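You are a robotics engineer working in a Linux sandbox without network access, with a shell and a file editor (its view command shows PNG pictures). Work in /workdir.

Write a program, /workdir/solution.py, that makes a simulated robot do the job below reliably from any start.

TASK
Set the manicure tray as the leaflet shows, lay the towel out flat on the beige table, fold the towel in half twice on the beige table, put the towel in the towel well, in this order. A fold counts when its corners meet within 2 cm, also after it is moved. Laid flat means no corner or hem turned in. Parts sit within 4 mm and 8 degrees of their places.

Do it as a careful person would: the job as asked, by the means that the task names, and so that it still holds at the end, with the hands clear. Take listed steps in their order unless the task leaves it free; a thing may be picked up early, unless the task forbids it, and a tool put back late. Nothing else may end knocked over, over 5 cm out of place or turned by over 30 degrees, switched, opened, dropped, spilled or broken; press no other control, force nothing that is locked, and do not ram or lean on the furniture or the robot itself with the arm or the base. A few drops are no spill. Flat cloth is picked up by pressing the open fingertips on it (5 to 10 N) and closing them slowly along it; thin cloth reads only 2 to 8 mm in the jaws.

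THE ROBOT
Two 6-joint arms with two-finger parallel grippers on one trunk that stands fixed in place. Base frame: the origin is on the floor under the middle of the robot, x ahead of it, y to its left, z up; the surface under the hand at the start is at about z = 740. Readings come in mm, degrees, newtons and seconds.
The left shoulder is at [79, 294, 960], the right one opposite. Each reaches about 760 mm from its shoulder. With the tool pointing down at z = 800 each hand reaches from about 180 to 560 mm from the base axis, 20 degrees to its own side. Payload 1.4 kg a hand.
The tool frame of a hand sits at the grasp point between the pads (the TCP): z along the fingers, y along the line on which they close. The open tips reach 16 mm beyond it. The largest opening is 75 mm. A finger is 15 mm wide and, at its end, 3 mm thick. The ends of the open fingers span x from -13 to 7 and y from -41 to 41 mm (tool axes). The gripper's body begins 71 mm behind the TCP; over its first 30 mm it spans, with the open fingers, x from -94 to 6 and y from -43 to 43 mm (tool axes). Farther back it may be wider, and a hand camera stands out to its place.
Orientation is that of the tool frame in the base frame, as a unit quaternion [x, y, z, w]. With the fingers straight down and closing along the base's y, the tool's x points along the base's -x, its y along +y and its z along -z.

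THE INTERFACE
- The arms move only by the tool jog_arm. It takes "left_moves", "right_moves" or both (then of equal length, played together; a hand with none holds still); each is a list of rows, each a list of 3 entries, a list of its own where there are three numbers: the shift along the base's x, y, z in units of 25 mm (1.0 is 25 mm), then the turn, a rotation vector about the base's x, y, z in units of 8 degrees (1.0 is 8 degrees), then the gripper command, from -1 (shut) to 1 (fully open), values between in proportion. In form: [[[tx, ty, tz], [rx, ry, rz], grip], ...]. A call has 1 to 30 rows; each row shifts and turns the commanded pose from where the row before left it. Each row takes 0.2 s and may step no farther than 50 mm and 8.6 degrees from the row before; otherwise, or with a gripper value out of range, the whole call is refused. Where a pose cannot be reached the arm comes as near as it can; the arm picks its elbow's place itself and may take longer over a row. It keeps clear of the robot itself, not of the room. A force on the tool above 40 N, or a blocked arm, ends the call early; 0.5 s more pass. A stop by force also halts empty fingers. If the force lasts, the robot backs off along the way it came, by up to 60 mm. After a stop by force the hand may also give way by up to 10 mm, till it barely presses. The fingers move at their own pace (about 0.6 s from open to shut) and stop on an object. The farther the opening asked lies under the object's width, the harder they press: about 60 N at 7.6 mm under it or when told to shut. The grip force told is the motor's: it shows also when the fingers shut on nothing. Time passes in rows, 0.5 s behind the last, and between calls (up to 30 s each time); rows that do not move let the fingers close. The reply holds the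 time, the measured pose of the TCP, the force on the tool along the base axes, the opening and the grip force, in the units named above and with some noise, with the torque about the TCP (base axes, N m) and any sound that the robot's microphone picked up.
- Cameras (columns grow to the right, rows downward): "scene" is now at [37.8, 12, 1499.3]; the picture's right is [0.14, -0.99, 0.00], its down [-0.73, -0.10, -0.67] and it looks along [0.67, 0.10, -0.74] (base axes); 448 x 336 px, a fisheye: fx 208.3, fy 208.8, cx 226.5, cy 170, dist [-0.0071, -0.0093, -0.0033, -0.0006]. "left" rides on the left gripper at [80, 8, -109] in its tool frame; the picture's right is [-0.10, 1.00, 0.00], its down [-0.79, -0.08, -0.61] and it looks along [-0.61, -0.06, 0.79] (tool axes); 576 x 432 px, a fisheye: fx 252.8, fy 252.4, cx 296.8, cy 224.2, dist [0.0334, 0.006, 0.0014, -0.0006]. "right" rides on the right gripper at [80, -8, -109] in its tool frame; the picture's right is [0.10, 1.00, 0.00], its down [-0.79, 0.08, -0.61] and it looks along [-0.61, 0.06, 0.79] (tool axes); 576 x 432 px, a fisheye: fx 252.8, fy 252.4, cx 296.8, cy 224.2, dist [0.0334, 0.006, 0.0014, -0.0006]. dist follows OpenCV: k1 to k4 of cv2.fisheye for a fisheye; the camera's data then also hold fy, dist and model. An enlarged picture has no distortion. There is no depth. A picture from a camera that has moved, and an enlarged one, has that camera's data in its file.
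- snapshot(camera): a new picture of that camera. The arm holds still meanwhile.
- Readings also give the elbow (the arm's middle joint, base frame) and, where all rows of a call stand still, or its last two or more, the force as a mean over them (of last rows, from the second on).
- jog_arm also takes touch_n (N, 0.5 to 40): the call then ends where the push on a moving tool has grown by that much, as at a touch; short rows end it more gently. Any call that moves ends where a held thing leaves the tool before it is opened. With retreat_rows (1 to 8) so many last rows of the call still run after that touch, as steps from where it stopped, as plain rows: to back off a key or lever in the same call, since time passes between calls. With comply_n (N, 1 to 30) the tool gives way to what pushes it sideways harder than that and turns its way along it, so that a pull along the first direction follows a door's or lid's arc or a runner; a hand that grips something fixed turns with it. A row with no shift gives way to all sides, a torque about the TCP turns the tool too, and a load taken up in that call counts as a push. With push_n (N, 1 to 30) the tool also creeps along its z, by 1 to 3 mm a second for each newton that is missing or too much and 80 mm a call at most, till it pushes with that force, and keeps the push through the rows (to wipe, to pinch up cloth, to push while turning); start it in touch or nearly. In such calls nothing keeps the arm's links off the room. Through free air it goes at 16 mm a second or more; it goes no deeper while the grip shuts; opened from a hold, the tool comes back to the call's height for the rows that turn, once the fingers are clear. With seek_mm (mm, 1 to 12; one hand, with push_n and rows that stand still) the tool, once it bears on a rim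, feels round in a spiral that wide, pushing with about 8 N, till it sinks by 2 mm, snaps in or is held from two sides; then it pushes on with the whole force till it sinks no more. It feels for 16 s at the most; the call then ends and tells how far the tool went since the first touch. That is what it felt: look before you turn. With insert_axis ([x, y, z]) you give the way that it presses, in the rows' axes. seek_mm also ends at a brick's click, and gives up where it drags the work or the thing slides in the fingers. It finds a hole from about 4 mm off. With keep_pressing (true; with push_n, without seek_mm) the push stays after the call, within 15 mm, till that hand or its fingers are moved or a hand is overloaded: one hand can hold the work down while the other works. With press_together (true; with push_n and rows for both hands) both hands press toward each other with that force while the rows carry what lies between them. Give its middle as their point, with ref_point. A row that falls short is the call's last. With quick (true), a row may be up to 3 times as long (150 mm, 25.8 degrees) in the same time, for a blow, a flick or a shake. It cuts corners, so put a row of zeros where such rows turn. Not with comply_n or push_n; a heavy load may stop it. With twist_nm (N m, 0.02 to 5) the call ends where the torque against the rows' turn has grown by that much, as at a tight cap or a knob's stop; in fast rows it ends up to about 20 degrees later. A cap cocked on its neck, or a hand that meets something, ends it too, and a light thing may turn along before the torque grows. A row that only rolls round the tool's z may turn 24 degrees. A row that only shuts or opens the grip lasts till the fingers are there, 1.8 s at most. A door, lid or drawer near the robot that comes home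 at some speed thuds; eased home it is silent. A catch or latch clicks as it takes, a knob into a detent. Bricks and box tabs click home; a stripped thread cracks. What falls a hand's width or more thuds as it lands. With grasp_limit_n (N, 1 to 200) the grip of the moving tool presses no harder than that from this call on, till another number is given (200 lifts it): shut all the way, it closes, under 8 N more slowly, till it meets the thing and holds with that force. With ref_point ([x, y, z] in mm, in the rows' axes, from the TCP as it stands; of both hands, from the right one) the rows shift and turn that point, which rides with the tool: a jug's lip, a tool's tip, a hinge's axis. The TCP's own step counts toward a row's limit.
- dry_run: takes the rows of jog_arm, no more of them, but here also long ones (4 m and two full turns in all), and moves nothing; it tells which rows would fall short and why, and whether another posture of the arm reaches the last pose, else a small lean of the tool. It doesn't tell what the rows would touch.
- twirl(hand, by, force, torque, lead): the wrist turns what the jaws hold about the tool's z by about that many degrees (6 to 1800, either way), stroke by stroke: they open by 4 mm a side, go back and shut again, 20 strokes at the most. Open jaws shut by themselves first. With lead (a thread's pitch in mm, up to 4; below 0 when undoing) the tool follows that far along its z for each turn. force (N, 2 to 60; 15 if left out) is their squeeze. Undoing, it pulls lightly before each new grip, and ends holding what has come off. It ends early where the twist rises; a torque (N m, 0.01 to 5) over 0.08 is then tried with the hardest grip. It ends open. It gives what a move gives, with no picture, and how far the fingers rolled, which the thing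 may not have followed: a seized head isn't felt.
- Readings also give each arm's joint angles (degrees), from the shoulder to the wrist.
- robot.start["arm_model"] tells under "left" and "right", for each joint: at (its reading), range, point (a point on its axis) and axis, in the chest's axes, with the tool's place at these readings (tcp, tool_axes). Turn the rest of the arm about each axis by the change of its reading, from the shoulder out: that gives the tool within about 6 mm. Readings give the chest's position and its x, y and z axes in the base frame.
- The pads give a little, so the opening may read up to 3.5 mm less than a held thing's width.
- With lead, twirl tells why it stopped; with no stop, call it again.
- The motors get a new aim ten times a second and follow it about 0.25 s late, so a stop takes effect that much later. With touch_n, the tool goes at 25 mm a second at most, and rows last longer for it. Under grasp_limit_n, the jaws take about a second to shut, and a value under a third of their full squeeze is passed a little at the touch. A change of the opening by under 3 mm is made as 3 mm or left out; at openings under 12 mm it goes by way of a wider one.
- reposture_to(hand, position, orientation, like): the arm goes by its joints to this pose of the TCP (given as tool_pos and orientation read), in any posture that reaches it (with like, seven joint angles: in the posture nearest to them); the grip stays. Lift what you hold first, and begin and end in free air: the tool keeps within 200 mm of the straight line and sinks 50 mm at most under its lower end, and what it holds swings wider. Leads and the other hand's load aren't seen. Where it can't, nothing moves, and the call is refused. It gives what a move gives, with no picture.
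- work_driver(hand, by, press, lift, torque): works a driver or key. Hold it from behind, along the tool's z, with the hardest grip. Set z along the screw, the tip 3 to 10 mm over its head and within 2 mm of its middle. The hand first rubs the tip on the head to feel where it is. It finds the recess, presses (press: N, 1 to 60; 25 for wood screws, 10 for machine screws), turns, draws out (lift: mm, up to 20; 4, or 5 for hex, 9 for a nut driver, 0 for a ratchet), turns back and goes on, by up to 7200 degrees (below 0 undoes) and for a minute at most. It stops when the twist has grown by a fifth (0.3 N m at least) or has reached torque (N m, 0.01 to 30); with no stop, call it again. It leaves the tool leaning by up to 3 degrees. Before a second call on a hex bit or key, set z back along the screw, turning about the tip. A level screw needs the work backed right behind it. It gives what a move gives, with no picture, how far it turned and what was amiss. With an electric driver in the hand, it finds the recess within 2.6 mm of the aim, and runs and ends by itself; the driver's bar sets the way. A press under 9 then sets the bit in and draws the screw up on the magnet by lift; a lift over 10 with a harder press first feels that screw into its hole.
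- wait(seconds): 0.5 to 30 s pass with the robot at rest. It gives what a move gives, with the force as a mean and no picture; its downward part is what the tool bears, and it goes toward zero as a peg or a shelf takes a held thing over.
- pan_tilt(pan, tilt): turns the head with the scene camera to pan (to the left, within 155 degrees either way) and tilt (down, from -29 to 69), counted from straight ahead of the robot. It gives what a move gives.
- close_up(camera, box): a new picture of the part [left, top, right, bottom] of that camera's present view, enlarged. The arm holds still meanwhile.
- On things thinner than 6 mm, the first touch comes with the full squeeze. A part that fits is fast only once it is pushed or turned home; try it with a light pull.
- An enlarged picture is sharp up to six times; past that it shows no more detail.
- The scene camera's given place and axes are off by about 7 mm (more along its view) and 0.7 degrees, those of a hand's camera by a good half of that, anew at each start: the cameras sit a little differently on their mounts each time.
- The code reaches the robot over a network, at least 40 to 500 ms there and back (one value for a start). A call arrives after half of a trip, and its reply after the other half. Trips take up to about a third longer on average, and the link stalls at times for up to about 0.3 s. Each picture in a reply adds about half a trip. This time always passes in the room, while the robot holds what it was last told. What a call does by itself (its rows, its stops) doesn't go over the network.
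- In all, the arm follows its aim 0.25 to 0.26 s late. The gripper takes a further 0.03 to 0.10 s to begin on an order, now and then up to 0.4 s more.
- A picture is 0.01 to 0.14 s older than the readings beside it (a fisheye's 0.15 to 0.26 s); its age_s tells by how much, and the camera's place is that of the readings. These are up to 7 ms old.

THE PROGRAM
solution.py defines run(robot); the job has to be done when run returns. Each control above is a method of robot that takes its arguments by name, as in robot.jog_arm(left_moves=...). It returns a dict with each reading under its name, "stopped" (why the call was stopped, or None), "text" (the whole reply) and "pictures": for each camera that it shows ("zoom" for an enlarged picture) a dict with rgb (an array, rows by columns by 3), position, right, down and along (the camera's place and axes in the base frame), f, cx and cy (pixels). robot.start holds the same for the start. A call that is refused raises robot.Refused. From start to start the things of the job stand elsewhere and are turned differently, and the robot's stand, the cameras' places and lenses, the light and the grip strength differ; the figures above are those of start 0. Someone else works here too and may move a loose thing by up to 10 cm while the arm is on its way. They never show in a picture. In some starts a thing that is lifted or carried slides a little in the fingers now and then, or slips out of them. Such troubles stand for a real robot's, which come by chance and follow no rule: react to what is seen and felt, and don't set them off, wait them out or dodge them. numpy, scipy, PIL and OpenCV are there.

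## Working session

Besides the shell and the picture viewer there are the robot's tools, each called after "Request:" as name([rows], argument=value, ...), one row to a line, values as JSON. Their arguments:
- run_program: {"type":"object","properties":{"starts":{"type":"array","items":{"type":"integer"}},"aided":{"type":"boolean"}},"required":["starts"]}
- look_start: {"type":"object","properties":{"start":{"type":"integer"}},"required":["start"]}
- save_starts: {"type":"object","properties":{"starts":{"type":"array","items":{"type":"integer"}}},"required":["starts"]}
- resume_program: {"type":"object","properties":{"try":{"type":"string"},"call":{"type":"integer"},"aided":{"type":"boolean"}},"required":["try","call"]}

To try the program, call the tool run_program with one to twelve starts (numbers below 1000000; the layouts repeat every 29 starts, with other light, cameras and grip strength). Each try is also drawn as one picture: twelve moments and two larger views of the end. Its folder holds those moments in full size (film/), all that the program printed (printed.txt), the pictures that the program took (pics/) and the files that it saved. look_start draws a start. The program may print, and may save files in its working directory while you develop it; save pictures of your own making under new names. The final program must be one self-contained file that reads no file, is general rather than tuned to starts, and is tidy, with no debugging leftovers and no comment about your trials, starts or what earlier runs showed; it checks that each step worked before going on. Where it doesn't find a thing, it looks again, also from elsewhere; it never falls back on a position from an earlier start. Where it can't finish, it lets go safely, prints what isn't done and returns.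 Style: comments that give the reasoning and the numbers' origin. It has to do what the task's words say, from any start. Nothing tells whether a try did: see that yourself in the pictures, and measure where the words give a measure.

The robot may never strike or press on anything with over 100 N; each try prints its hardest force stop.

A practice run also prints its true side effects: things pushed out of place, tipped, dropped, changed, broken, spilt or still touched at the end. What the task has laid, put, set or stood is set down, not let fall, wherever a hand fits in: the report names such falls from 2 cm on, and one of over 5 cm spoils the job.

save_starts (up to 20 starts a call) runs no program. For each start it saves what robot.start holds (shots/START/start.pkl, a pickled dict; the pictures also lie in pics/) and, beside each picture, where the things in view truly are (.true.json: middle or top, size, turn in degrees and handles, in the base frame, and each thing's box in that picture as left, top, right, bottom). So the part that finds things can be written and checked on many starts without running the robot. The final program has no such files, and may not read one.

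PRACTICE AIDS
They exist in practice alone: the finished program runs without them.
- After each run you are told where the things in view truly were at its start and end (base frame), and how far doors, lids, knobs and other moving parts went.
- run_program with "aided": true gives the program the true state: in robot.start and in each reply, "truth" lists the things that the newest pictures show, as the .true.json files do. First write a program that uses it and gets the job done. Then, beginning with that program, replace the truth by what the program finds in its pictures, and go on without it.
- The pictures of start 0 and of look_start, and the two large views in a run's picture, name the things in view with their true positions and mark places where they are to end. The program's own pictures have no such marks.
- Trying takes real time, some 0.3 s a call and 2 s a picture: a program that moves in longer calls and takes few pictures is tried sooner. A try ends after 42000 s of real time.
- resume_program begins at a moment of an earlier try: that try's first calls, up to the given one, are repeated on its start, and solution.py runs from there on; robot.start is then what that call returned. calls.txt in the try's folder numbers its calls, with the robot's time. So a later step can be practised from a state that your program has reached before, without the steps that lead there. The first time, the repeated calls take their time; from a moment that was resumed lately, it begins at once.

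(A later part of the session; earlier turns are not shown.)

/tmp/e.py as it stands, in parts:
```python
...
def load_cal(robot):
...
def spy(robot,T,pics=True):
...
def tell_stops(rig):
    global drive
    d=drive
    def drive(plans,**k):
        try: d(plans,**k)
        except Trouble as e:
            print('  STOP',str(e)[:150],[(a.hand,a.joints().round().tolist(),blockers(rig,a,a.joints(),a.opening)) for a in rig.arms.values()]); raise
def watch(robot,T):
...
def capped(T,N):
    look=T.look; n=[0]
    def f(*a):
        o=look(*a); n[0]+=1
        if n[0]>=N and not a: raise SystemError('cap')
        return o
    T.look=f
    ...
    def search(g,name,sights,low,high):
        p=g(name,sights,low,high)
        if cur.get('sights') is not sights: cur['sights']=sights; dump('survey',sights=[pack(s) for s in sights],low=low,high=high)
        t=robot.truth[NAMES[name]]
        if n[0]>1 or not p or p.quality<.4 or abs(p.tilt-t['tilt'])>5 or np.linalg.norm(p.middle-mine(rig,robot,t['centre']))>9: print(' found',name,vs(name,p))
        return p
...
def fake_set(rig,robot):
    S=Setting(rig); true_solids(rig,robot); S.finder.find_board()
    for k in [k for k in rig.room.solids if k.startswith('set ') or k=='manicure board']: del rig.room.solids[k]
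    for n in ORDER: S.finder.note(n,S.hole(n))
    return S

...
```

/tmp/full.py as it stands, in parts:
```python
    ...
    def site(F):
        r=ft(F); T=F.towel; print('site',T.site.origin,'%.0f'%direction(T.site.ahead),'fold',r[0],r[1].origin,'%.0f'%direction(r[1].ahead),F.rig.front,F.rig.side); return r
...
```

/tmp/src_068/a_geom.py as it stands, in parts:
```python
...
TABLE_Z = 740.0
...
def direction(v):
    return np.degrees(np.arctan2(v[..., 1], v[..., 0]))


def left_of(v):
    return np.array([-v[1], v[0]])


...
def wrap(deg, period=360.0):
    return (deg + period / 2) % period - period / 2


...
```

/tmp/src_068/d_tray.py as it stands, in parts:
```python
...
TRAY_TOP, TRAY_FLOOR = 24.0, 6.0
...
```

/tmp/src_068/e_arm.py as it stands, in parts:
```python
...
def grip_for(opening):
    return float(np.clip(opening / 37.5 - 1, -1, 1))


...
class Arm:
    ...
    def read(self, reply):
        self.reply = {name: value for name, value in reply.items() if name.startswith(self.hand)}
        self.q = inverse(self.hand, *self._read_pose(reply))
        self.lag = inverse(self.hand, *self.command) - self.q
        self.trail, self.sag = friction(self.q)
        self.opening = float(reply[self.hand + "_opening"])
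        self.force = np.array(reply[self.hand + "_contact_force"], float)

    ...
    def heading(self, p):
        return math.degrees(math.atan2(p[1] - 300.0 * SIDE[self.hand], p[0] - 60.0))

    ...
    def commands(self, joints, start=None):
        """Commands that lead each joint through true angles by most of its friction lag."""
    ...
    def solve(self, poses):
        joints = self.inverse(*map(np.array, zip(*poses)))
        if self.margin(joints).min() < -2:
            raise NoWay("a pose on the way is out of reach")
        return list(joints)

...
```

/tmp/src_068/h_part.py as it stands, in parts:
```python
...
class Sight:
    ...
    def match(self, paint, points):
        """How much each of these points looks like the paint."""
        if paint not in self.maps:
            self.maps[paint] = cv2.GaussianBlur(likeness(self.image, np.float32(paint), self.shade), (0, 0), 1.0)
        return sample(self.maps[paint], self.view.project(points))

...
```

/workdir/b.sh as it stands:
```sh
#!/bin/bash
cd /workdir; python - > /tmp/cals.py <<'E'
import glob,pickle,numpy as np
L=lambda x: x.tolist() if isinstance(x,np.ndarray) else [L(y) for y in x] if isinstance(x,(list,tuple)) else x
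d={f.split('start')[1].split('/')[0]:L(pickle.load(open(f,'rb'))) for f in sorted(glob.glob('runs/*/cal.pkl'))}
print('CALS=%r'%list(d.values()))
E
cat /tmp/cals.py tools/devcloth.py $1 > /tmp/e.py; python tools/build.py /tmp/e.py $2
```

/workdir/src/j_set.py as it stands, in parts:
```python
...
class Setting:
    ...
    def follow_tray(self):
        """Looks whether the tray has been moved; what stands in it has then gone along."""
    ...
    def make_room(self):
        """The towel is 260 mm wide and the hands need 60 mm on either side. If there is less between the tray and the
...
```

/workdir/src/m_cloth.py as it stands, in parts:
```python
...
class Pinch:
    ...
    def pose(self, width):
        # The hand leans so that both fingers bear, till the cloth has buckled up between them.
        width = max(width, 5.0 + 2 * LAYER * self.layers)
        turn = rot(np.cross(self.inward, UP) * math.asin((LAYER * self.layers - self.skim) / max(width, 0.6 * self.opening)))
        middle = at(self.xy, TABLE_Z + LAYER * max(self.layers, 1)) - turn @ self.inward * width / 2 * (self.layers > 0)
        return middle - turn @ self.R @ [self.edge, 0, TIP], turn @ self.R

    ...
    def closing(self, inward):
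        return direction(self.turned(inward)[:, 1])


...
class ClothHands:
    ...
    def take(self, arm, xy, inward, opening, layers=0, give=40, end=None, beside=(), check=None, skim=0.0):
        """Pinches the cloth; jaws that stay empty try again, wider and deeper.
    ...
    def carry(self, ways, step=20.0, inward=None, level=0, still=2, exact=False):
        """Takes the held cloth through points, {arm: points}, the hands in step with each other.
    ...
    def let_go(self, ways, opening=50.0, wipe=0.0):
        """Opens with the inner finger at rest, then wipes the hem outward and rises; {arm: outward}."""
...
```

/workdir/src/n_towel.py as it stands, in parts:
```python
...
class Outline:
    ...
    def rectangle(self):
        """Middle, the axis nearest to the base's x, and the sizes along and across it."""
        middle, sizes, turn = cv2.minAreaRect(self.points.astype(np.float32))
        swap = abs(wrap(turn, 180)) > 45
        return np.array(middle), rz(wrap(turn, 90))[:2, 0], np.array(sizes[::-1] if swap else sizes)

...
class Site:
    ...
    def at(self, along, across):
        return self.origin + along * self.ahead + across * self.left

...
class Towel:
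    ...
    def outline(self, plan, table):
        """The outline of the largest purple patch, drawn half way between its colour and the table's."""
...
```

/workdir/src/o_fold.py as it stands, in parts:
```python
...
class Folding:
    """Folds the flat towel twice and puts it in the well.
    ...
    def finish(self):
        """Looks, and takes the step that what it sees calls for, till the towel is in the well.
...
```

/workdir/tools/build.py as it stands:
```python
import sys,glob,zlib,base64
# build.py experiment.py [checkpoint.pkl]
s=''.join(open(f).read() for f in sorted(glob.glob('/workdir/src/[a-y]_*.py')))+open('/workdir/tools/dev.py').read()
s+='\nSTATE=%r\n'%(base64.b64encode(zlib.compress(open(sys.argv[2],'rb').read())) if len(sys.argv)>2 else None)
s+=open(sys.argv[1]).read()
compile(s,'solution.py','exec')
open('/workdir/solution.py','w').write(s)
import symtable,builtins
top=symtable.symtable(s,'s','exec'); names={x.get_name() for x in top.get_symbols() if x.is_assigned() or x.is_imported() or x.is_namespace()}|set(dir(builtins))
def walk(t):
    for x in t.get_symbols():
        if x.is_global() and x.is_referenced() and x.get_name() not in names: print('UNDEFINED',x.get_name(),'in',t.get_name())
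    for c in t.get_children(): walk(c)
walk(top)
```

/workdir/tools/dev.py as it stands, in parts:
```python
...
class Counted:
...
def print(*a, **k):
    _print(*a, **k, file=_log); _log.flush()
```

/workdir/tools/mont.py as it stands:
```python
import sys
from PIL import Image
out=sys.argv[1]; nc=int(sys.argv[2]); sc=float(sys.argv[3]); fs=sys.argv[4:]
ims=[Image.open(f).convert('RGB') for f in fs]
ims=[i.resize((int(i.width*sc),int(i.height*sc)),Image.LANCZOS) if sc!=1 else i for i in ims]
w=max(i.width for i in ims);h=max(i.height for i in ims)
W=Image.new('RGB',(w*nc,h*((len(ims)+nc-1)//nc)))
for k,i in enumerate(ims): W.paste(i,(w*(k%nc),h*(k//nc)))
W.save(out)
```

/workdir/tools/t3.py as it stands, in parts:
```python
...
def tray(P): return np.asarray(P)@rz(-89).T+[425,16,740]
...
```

```bash
cd /workdir && cat tools/gaps.py; python tools/gaps.py 069; python tools/gaps.py 068 | tail -22
```

```text
# layer offsets: fold 1 (along, outward=toward stay side) of the stay and moved top corners; fold 2 and well relative to the bottom stay corner
import sys,re,glob,numpy as np
np.set_printoptions(precision=0,suppress=True)
for d in sorted(sum((glob.glob('/workdir/runs/%s_*'%b) for b in sys.argv[1:]),[]),key=lambda d:(d.split('/')[-1][:3],int(d.split('start')[1].split('_')[0]))):
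    L=open(d+'/log.txt').read().split('\n'); side=None; out=[]; roles=None
    for l in L:
        if l.startswith('site'): side=int(re.search(r'fold (-?1)',l).group(1))
        m=re.match(r'(first_fold|second_fold|put_in_well) call \d+ t \d+ (\[\[.*?\]\]).*rect \[ *(\d+)\. +(\d+)\.\]',l)
        if not m or side is None: continue
        c=np.array(eval(m.group(2)),float); rect=m.group(3)+'x'+m.group(4)
        if m.group(1)=='first_fold':
            o=np.argsort(c[:,1]); R,Lf=o[:2],o[2:]
            pair=lambda k: (k[0],k[1]) if c[k[0],2]<c[k[1],2] or (c[k[0],2]==c[k[1],2] and None) else (k[1],k[0])
            bl,tl=pair(Lf); br=[k for k in R if (k-bl)%2][0]; tr=[k for k in R if k!=br][0]
            left=c[bl,:2]-c[br,:2]; left/=np.linalg.norm(left); ah=np.array([left[1],-left[0]]); A=np.c_[ah,-side*left]
            roles=(br,tr,tl,bl) if side>0 else (bl,tl,tr,br)
            bs,ts,tm,bm=roles; out.append('F1 %s Ts%s Tm%s'%(rect,((c[ts]-c[bs])[:2]@A).round().astype(int).tolist(),((c[tm]-c[bm])[:2]@A).round().astype(int).tolist())); last=c
        elif roles:
            bs,ts,tm,bm=roles
            if m.group(1)=='put_in_well':
                # turn with the packet: from the corners to the middle
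                mid=None
                for l2 in L:
                    pass
                import pickle
                t=pickle.load(open(sorted(glob.glob(d+'/t[0-9][0-9].pkl'))[-1],'rb')); import cv2
                mid,sz,turn=cv2.minAreaRect(t[2].astype(np.float32)); u=np.array([np.cos(np.radians(turn)),np.sin(np.radians(turn))]); v=np.array([-u[1],u[0]])
                if sz[0]<sz[1]: u,v=v,u
                r=np.array(mid)-c[:,:2].mean(0); A=np.c_[u*np.sign(r@u),-v*np.sign(r@v)]
            rel=((c-c[bs])[:,:2]@A).round().astype(int); g=max(np.linalg.norm(a[:2]-b[:2]) for a in c for b in c)
            out.append('%s %s Ts%s Tm%s Bm%s z%d =%d'%('F2' if m.group(1)[0]=='s' else 'W',rect,rel[ts].tolist(),rel[tm].tolist(),rel[bm].tolist(),c[bm,2]-c[bs,2],g))
    print(d.split('start')[1],'%+d'%(side or 0),' | '.join(out).replace(', ',','))
147 -1 F1 175x275 Ts[9,6] Tm[-2,14] | F2 186x145 Ts[8,5] Tm[5,12] Bm[6,-3] z26 =15 | W 182x139 Ts[2,4] Tm[-8,7] Bm[-2,-3] z23 =11
149 -1 F1 177x281 Ts[5,9] Tm[-8,15] | F2 180x147 Ts[4,9] Tm[-1,16] Bm[4,4] z21 =16 | W 174x143 Ts[6,11] Tm[-7,15] Bm[-5,1] z23 =16
150 +1 F1 174x278 Ts[11,9] Tm[-2,16] | F2 182x145 Ts[9,9] Tm[-1,3] Bm[0,-4] z21 =16 | W 181x139 Ts[-4,14] Tm[-14,3] Bm[-15,-6] z15 =22
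151 -1 F1 176x277 Ts[2,13] Tm[-10,18]
152 -1 F1 178x283 Ts[8,13] Tm[-13,21] | F1 174x279 Ts[3,6] Tm[3,13] | F2 182x142 Ts[2,8] Tm[-1,15] Bm[2,10] z17 =15 | W 181x136 Ts[2,9] Tm[4,15] Bm[5,6] z17 =15
154 -1 F1 175x276 Ts[7,8] Tm[1,16] | F2 185x146 Ts[3,9] Tm[5,10] Bm[2,-3] z23 =13 | W 182x140 Ts[7,9] Tm[8,13] Bm[2,-1] z22 =15
158 -1 F1 174x269 Ts[-1,6] Tm[-1,11] | F2 179x144 Ts[0,5] Tm[1,9] Bm[-1,-4] z20 =13 | W 179x140 Ts[3,10] Tm[-1,12] Bm[-2,-4] z20 =16
160 -1 F1 173x279 Ts[7,11] Tm[-6,18] | F2 177x142 Ts[2,11] Tm[-5,4] Bm[1,-3] z22 =14 | W 142x173 Ts[6,14] Tm[-7,8] Bm[-4,-4] z21 =20
166 +1 F1 175x271 Ts[2,5] Tm[0,11] | F2 187x140 Ts[0,5] Tm[2,11] Bm[1,-6] z21 =17 | W 180x141 Ts[4,10] Tm[1,14] Bm[-1,-2] z17 =16
168 +1 F1 173x275 Ts[8,14] Tm[1,22] | F1 173x274 Ts[5,9] Tm[6,17] | F2 180x140 Ts[4,9] Tm[-1,7] Bm[0,-1] z22 =10 | W 143x170 Ts[7,17] Tm[4,12] Bm[4,-6] z20 =23
172 -1 
173 -1 
0 -1 F1 174x277 Ts[3,11] Tm[-6,14] | F2 178x148 Ts[2,11] Tm[-2,12] Bm[2,-2] z22 =14 | F1 173x276 Ts[5,11] Tm[-1,15] | F2 180x139 Ts[4,12] Tm[-8,5] Bm[-1,3] z21 =13 | W 140x169 Ts[5,14] Tm[-2,9] Bm[1,4] z20 =14
2 -1 F1 177x277 Ts[8,13] Tm[-18,17] | F2 184x142 Ts[6,13] Tm[3,18] Bm[22,10] z22 =24
3 -1 F1 175x277 Ts[5,10] Tm[-4,16] | F2 182x143 Ts[5,9] Tm[-4,13] Bm[0,5] z21 =13 | W 146x174 Ts[8,12] Tm[-4,18] Bm[2,9] z18 =18
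5 +1 F1 174x278 Ts[14,12] Tm[-7,17] | F2 187x143 Ts[10,13] Tm[4,19] Bm[13,14] z19 =19 | W 179x137 Ts[4,16] Tm[-7,19] Bm[-3,13] z19 =20
7 -1 
8 -1 F1 175x274 Ts[10,10] Tm[0,13] | F2 188x143 Ts[8,9] Tm[5,12] Bm[3,1] z21 =13 | W 143x171 Ts[7,11] Tm[5,18] Bm[2,1] z20 =18
9 -1 F1 173x275 Ts[2,8] Tm[1,12] | F2 185x144 Ts[1,8] Tm[5,21] Bm[4,7] z22 =21
10 -1 F1 175x275 Ts[5,10] Tm[-6,12] | F2 177x141 Ts[2,11] Tm[-6,6] Bm[2,0] z21 =11 | F1 171x274 Ts[0,9] Tm[2,15] | F2 176x139 Ts[1,10] Tm[-7,5] Bm[-1,3] z19 =10 | W 140x177 Ts[6,13] Tm[-5,6] Bm[-3,-1] z19 =16
14 -1 F1 175x280 Ts[8,10] Tm[-3,15] | F2 188x145 Ts[8,9] Tm[5,11] Bm[6,2] z21 =12 | W 138x171 Ts[7,9] Tm[3,13] Bm[6,3] z23 =13
21 +1 F1 173x279 Ts[11,18] Tm[-8,22]
23 +1 F1 174x277 Ts[12,13] Tm[5,23] | F1 174x277 Ts[9,11] Tm[0,20] | F1 173x276 Ts[9,12] Tm[0,20] | F1 173x276 Ts[8,11] Tm[5,21] | F1 175x275 Ts[5,11] Tm[0,19] | F2 182x142 Ts[2,10] Tm[-2,7] Bm[1,4] z23 =10
26 +1 F1 175x275 Ts[6,9] Tm[-5,15] | F2 186x139 Ts[3,9] Tm[-1,12] Bm[4,6] z20 =12
```

```bash
cd /workdir && cat > tools/f2.py <<'E'
# second fold: what the flap's landing error comes from (mm along the way the flap goes)
import sys,re,glob,numpy as np
np.set_printoptions(precision=1,suppress=True,linewidth=160)
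rows=[]
for d in sorted(sum((glob.glob('/workdir/runs/%s_*'%b) for b in sys.argv[1:]),[])):
    try: L=open(d+'/log.txt').read().split('\n')
    except: continue
    side=None; c1=None
    for l in L:
        if l.startswith('site') and 'fold' in l: side=int(re.search(r'fold (-?1)',l).group(1))
        m=re.match(r' pinch left \[ *([\d.]+) +([\d.]+) *\] L 2 .*tilt (-?\d+) -> ([\d.]+)',l)
        if m: pin=np.array([float(m.group(1)),float(m.group(2))]); w=float(m.group(4)); tilt=int(m.group(3))
        m=re.match(r"  let \['l miss (\[.*?\]).*?'\] (\[\[.*?\]\]) (\[\[.*\]\])",l)
        if m: miss=np.array(eval(m.group(1)),float); hand=np.array(eval(m.group(2))[0],float); cl=np.array(eval(m.group(3)),float)
        m=re.match(r'(first_fold|second_fold) call \d+ t \d+ (\[\[.*?\]\])',l)
        if not m or side is None: continue
        c=np.array(eval(m.group(2)),float)
        if m.group(1)=='first_fold':
            o=np.argsort(c[:,1]); R,Lf=o[:2],o[2:]
            bl,tl=sorted(Lf,key=lambda k:c[k,2]); br=[k for k in R if (k-bl)%2][0]; tr=[k for k in R if k!=br][0]
            left=c[bl,:2]-c[br,:2]; left/=np.linalg.norm(left); u=-side*left
            bs,ts,tm,bm=(br,tr,tl,bl) if side>0 else (bl,tl,tr,br); c1=c
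        elif c1 is not None:
            f=lambda v: v[:2]@u
            r=[side,f(c[bm]-c[bs]),f(cl[bs]-c1[bs]),f(c[bs]-cl[bs]),f(pin-c1[bm,:2]),f(hand-c1[bs,:2]),f(cl[bm,:2]-hand),f(c[bm]-cl[bm]),w,tilt,f(c1[ts]-c1[bs]),f(c1[tm]-c1[bm])]
            rows.append(r); print(d.split('/')[-1].ljust(13),np.array(r)); c1=None
R=np.array(rows); print('side err Bs_moved Bs_after pin_depth hand-Bs sticks_out springs w tilt Ts Tm'); print(R.mean(0)); print(R.std(0)); print(np.corrcoef(R.T)[1])
E
python tools/f2.py 066 067 068 069
```

```text
068_start0    [ -1.   -2.1  -5.9  -1.   44.  -39.6 -37.   67.6   8.4   0.   10.9  14.3]
068_start0    [ -1.    3.1  -4.1  -0.9  43.3 -40.9 -37.6  76.6   8.2   0.   10.7  15.1]
068_start10   [ -1.   -0.1  -9.   -1.   42.9 -43.1 -36.4  69.4   8.1  10.    9.8  12.2]
068_start10   [ -1.    3.   -5.   -1.   44.5 -43.5 -37.9  78.5   8.1   0.    9.   14.9]
068_start14   [ -1.    1.9  -9.    0.   43.4 -40.1 -38.2  71.3   7.7   0.    9.9  15. ]
068_start2    [ -1.    9.6  -3.   -1.   43.1 -44.4 -15.1  65.1   7.8   0.   12.8  17.3]
068_start23   [  1.    4.   -5.    0.9  41.  -37.5 -37.3  74.8   8.2   0.   11.3  19. ]
068_start26   [  1.    5.9  -9.    0.   43.3 -39.9 -45.1  81.9   8.5   0.    8.8  15.1]
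068_start3    [ -1.    5.   -7.9   0.1  43.  -42.5 -37.5  77.2   6.2   0.    9.8  16.2]
068_start5    [  1.   14.4 -11.5   0.   41.5 -44.  -35.1  81.9   6.8  10.   11.6  17.1]
068_start8    [ -1.    0.9  -5.   -1.   45.3 -43.2 -23.1  61.3   9.    0.    9.7  13. ]
068_start9    [ -1.    6.7  -6.8  -0.9  45.6 -43.5 -31.5  74.    8.6   0.    7.9  12. ]
069_start147  [ -1.   -2.9  -8.   -0.   42.7 -48.2 -32.6  69.8   8.4   0.    6.1  14. ]
069_start149  [ -1.    4.1  -9.1  -0.   44.4 -44.5 -33.2  72.7   7.7   0.    9.1  14.8]
069_start150  [  1.   -4.5  -6.3   0.   40.6 -48.4 -50.1  87.7   7.6  10.    9.3  16.5]
069_start152  [ -1.   10.  -12.    0.   45.6 -43.5 -44.2  85.7   7.7  10.    5.9  12.9]
069_start154  [ -1.   -3.   -8.    0.   45.9 -47.5 -29.6  66.1   8.8   0.    7.9  16. ]
069_start158  [ -1.   -4.   -6.9  -1.   46.2 -46.9 -31.5  66.5   8.6   0.    6.   11. ]
069_start160  [ -1.   -3.   -6.   -1.   44.2 -44.4 -32.8  67.2   7.9   0.   10.9  18.1]
069_start166  [  1.   -5.9  -7.1   0.   42.3 -51.8 -43.   81.7   7.   10.    5.1  11. ]
069_start168  [  1.   -1.   -6.   -0.   43.3 -44.9 -42.9  80.7   7.5   0.    9.2  17.3]
side err Bs_moved Bs_after pin_depth hand-Bs sticks_out springs w tilt Ts Tm
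[ -0.4   2.   -7.2  -0.4  43.6 -43.9 -35.8  74.2   7.9   2.4   9.1  14.9]
[0.9 5.2 2.2 0.6 1.5 3.3 7.5 7.2 0.7 4.3 2.  2.2]
[ 0.   1.  -0.3  0.1 -0.1  0.5  0.2  0.2 -0.3  0.1  0.4  0.2]
```

```bash
cd /workdir && L=""; for n in 168 160 150 158; do F=$(ls runs/069_start$n/t[0-9][0-9].png | tail -2); L="$L $F"; done; python tools/mont.py v/m.png 4 1.2 $L; for n in 168 160 158 147 152; do grep -B2 "^put_in_well" runs/069_start$n/log.txt | cut -c1-200; done; grep -n "def watch" -A28 tools/devcloth.py
```

```text
 pinch left [358.3 101.6] L 4.7 op 73.0 cost 0 yaw -85 tilt 0 -> 13.2
  let ['l miss [0, 18, 7] slant 32 yaw -4'] [[502, -125]] [[544, -131, 838], [544, -143, 829], [546, -141, 809], [533, -122, 845]]
put_in_well call 827 t 1107 [[578, -185, 759], [583, -182, 753], [566, -189, 749], [560, -185, 769]] open 0.28 top 780.0 sides [ 8 19 21 20] area 231 rect [143. 170.]
 pinch left [370.3 353.9] L 4.7 op 73.0 cost 0 yaw -90 tilt 0 -> 12.5
  let ['l miss [-3, 7, -5] slant 9 yaw -1'] [[388, -59]] [[321, -73, 784], [331, -78, 787], [340, -33, 826], [352, -83, 760]]
put_in_well call 829 t 1130 [[313, -90, 753], [317, -104, 761], [329, -102, 770], [326, -98, 749]] open 0.28 top 778.0 sides [16 15 21 15] area 225 rect [142. 173.]
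 pinch left [363.4 276.5] L 4.7 op 73.0 cost 0 yaw -90 tilt 0 -> 12.4
  let ['l miss [7, -4, 3] slant 11 yaw -1'] [[423, -83]] [[440, -35, 829], [392, -48, 777], [393, -32, 793], [426, -18, 812]]
put_in_well call 917 t 1263 [[371, -34, 769], [373, -30, 749], [376, -20, 755], [373, -18, 765]] open 0.27 top 778.0 sides [20 12 10 16] area 231 rect [179. 140.]
 pinch left [409.7 328.9] L 4.7 op 73.0 cost 2 yaw -92 tilt 10 -> 13.9
  let ['l miss [8, -2, 3] slant 22 yaw 2'] [[362, -140]] [[347, -88, 776], [363, -75, 812], [372, -84, 820], [345, -101, 763]]
put_in_well call 740 t 1015 [[328, -80, 754], [319, -74, 764], [322, -85, 772], [325, -83, 749]] open 0.27 top 780.0 sides [14 13 23  6] area 226 rect [182. 139.]
 pinch left [364.6 415.1] L 4.7 op 73.0 cost 2 yaw -88 tilt 10 -> 13.3
  let ['l miss [1, 2, -4] slant 1 yaw -0'] [[358, 49]] [[330, 75, 768], [350, 96, 826], [331, 98, 820], [320, 74, 776]]
put_in_well call 916 t 1375 [[291, 63, 749], [292, 71, 766], [287, 78, 760], [288, 72, 754]] open 0.28 top 773.0 sides [18 10  8 10] area 232 rect [181. 136.]
87:def watch(robot,T):
88-    H=T.hands; let_go=H.let_go; carry=H.carry; last={}
89-    def carry2(ways,*a,**k):
90-        carry(ways,*a,**k)
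91-        inward=a[1] if len(a)>1 else None
92-        for arm,w in ways.items():
93-            R=arm.pose()[1]; W=H.held[arm].turned(inward[arm]) if inward else R
94-            last[arm]='%s miss %s slant %.0f yaw %.0f'%(arm.hand[0],(H.holding(arm)-w[-1]).round().astype(int).tolist(),math.degrees(math.acos(min(1,R[2]@W[2]))),wrap(direction(R[:,1])-direction(W[:,1])))
95-    def let2(ways,*a,**k):
96-        if getattr(T,'last','') in ('first_fold','second_fold','put_in_well','lay_flat'):
97-            T.rig.overview(); print('  let',[last.get(x) for x in ways],[H.holding(x)[:2].round().astype(int).tolist() for x in ways],corners(robot,T.rig).round().astype(int).tolist())
98-        let_go(ways,*a,**k)
99-    H.carry=carry2; H.let_go=let2
100-def capped(T,N):
101-    look=T.look; n=[0]
102-    def f(*a):
103-        o=look(*a); n[0]+=1
104-        if n[0]>=N and not a: raise SystemError('cap')
105-        return o
106-    T.look=f
107-def slide(T,xy,vec,force,top=7,opening=40):
108-    a=T.left; R=tool_R(wrap(direction(vec),180),0); p=at(xy,TABLE_Z+TIP+top)
109-    T.rig.room.travel(a,a.inverse(p+45*UP,R),opening); a.through([(p+12*UP,R)],step=12); a.settle(p+12*UP,R,mm=1.5,tries=2)
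110-    way=a.commands(a.solve(line([a.pose(),(p,R)],4.0))); push=a.pressing([0,0,-force])
111-    drive({a:(way+[way[-1]+push*k for k in (.5,1,1)],[a.grip]*(len(way)+3))}); p0=a.pose()[0]; f0=a.force; aim=np.zeros(2); log=[]
112-    for _ in range(4):
113-        miss=vec-(a.pose()[0]-p0)[:2]
114-        if np.linalg.norm(miss)<1.5: break
115-        way=a.commands(a.solve(line([(p+at(aim,0),R),(p+at(aim+miss,0),R)],3.0)),a.inverse(p+at(aim,0),R)); aim=aim+miss
```

View /workdir/v/m.png

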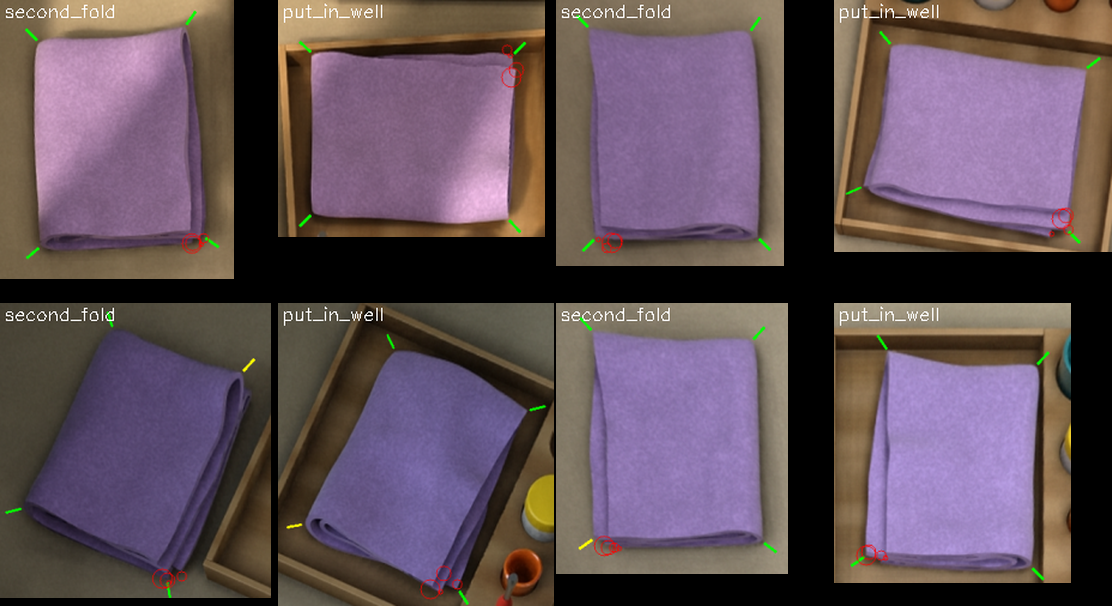

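```bash
cd /workdir && cat > exp34.py <<'E'
def variant(F,kind):
    def put_in_well(outline):
        self=F; arm, hands, floor = self.arm, self.hands, TABLE_Z + TRAY_FLOOR
        middle, ahead, (length, _) = outline.rectangle()
        D=46 if kind=='C' else 58
        hold, hang, lengthwise = length / 2 - D, length - D, left_of(self.to_holes)
        pinch = hands.take(arm, middle - hold * ahead, ahead, D+15., 4.7, 10, check=self.towel.still_there)
        over = middle + (0.6 * hang - hold) * ahead
        hands.carry({arm: [at(middle + (10 - hold) * ahead, TABLE_Z + 50), at(over, TABLE_Z + hang + 15), at(over, 1000)]}, 14, {arm: ahead}, 2)
        for lead in sorted((lengthwise, -lengthwise), key=lambda way: abs(wrap(pinch.closing(-way) - 90 - arm.heading(self.well)))):
            way = [at(self.well + (hold + s) * lead, z) for s, z in
                   ((-200, 1000), (-200, floor + hang + 50), (-130, floor + 125), (-55, floor + 72), (0, floor + (22 if kind=='B' else 36)))]
            try:
                hands.carry({arm: way}, 12, {arm: -lead}, 2, exact=True)
                if kind=='B':
                    p,R=arm.pose(); w0=arm.opening; ws=np.arange(w0+1,46,3.5)
                    drive({arm:(arm.commands(arm.solve([(p+at(lead,0)*(w-w0)/2,R) for w in ws])),[grip_for(w) for w in ws])})
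                return hands.let_go({arm: lead},60. if kind=='B' else 50.)
            except NoWay:
                continue
        raise SystemError('no way')
    F.put_in_well=put_in_well
def run(robot):
    robot=Counted(robot); rig=load_cal(robot); tell_stops(rig); S=fake_set(rig,robot)
    try:
        S.make_room(); F=Folding(S); T=F.towel; F.follow_tray(); spy(robot,T,False); watch(robot,T)
        kind='BC'[int(rig.tray[0]*7)%2]; variant(F,kind); print('VARIANT',kind)
        print('site',T.site.origin,'%.0f'%direction(T.site.ahead),'fold',F.side,F.site.origin,'%.0f'%direction(F.site.ahead),rig.front,rig.side); capped(T,14)
        F.finish(); print('DONE')
    except (Trouble,SystemError) as e: print('TROUBLE',e)
    except Exception:
        import traceback; print('EXC',traceback.format_exc()[-700:])
E
./b.sh exp34.py; cat sm.sh
```

```text
#!/bin/bash
# one-line summaries of a batch
cd /workdir; b=${1:-$(ls runs | tail -1 | cut -c1-3)}; date
for d in $(ls -d runs/${b}_* | sort -t t -k3 -n); do s=${d#*start}; echo "== $s (L$((s%29))): $(grep -E ' call [0-9]+ t [0-9]+ \[\[' $d/log.txt | awk '{printf "%s ", $1}')"
grep -E 'PARTS|^Tray|STOP |EXC|CAP|^Towel|^Stopped|^Done|^Not done|DONE|TROUBLE' $d/log.txt | cut -c1-110 | tr '\n' '|'; echo
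python3 - $d <<'P'
import sys,re
L=open(sys.argv[1]+'/log.txt').read().split('\n'); o=[]
for a,b in zip(L,L[1:]):
    if b.startswith('   GAPS'):
        g=sorted(map(float,re.search(r'\[(.*?)\]',b).group(1).split())); o.append('%s %d'%(a.split()[0][:6],g[1] if a.startswith('first') else g[-1]))
print('   gaps',*o)
P
done
```

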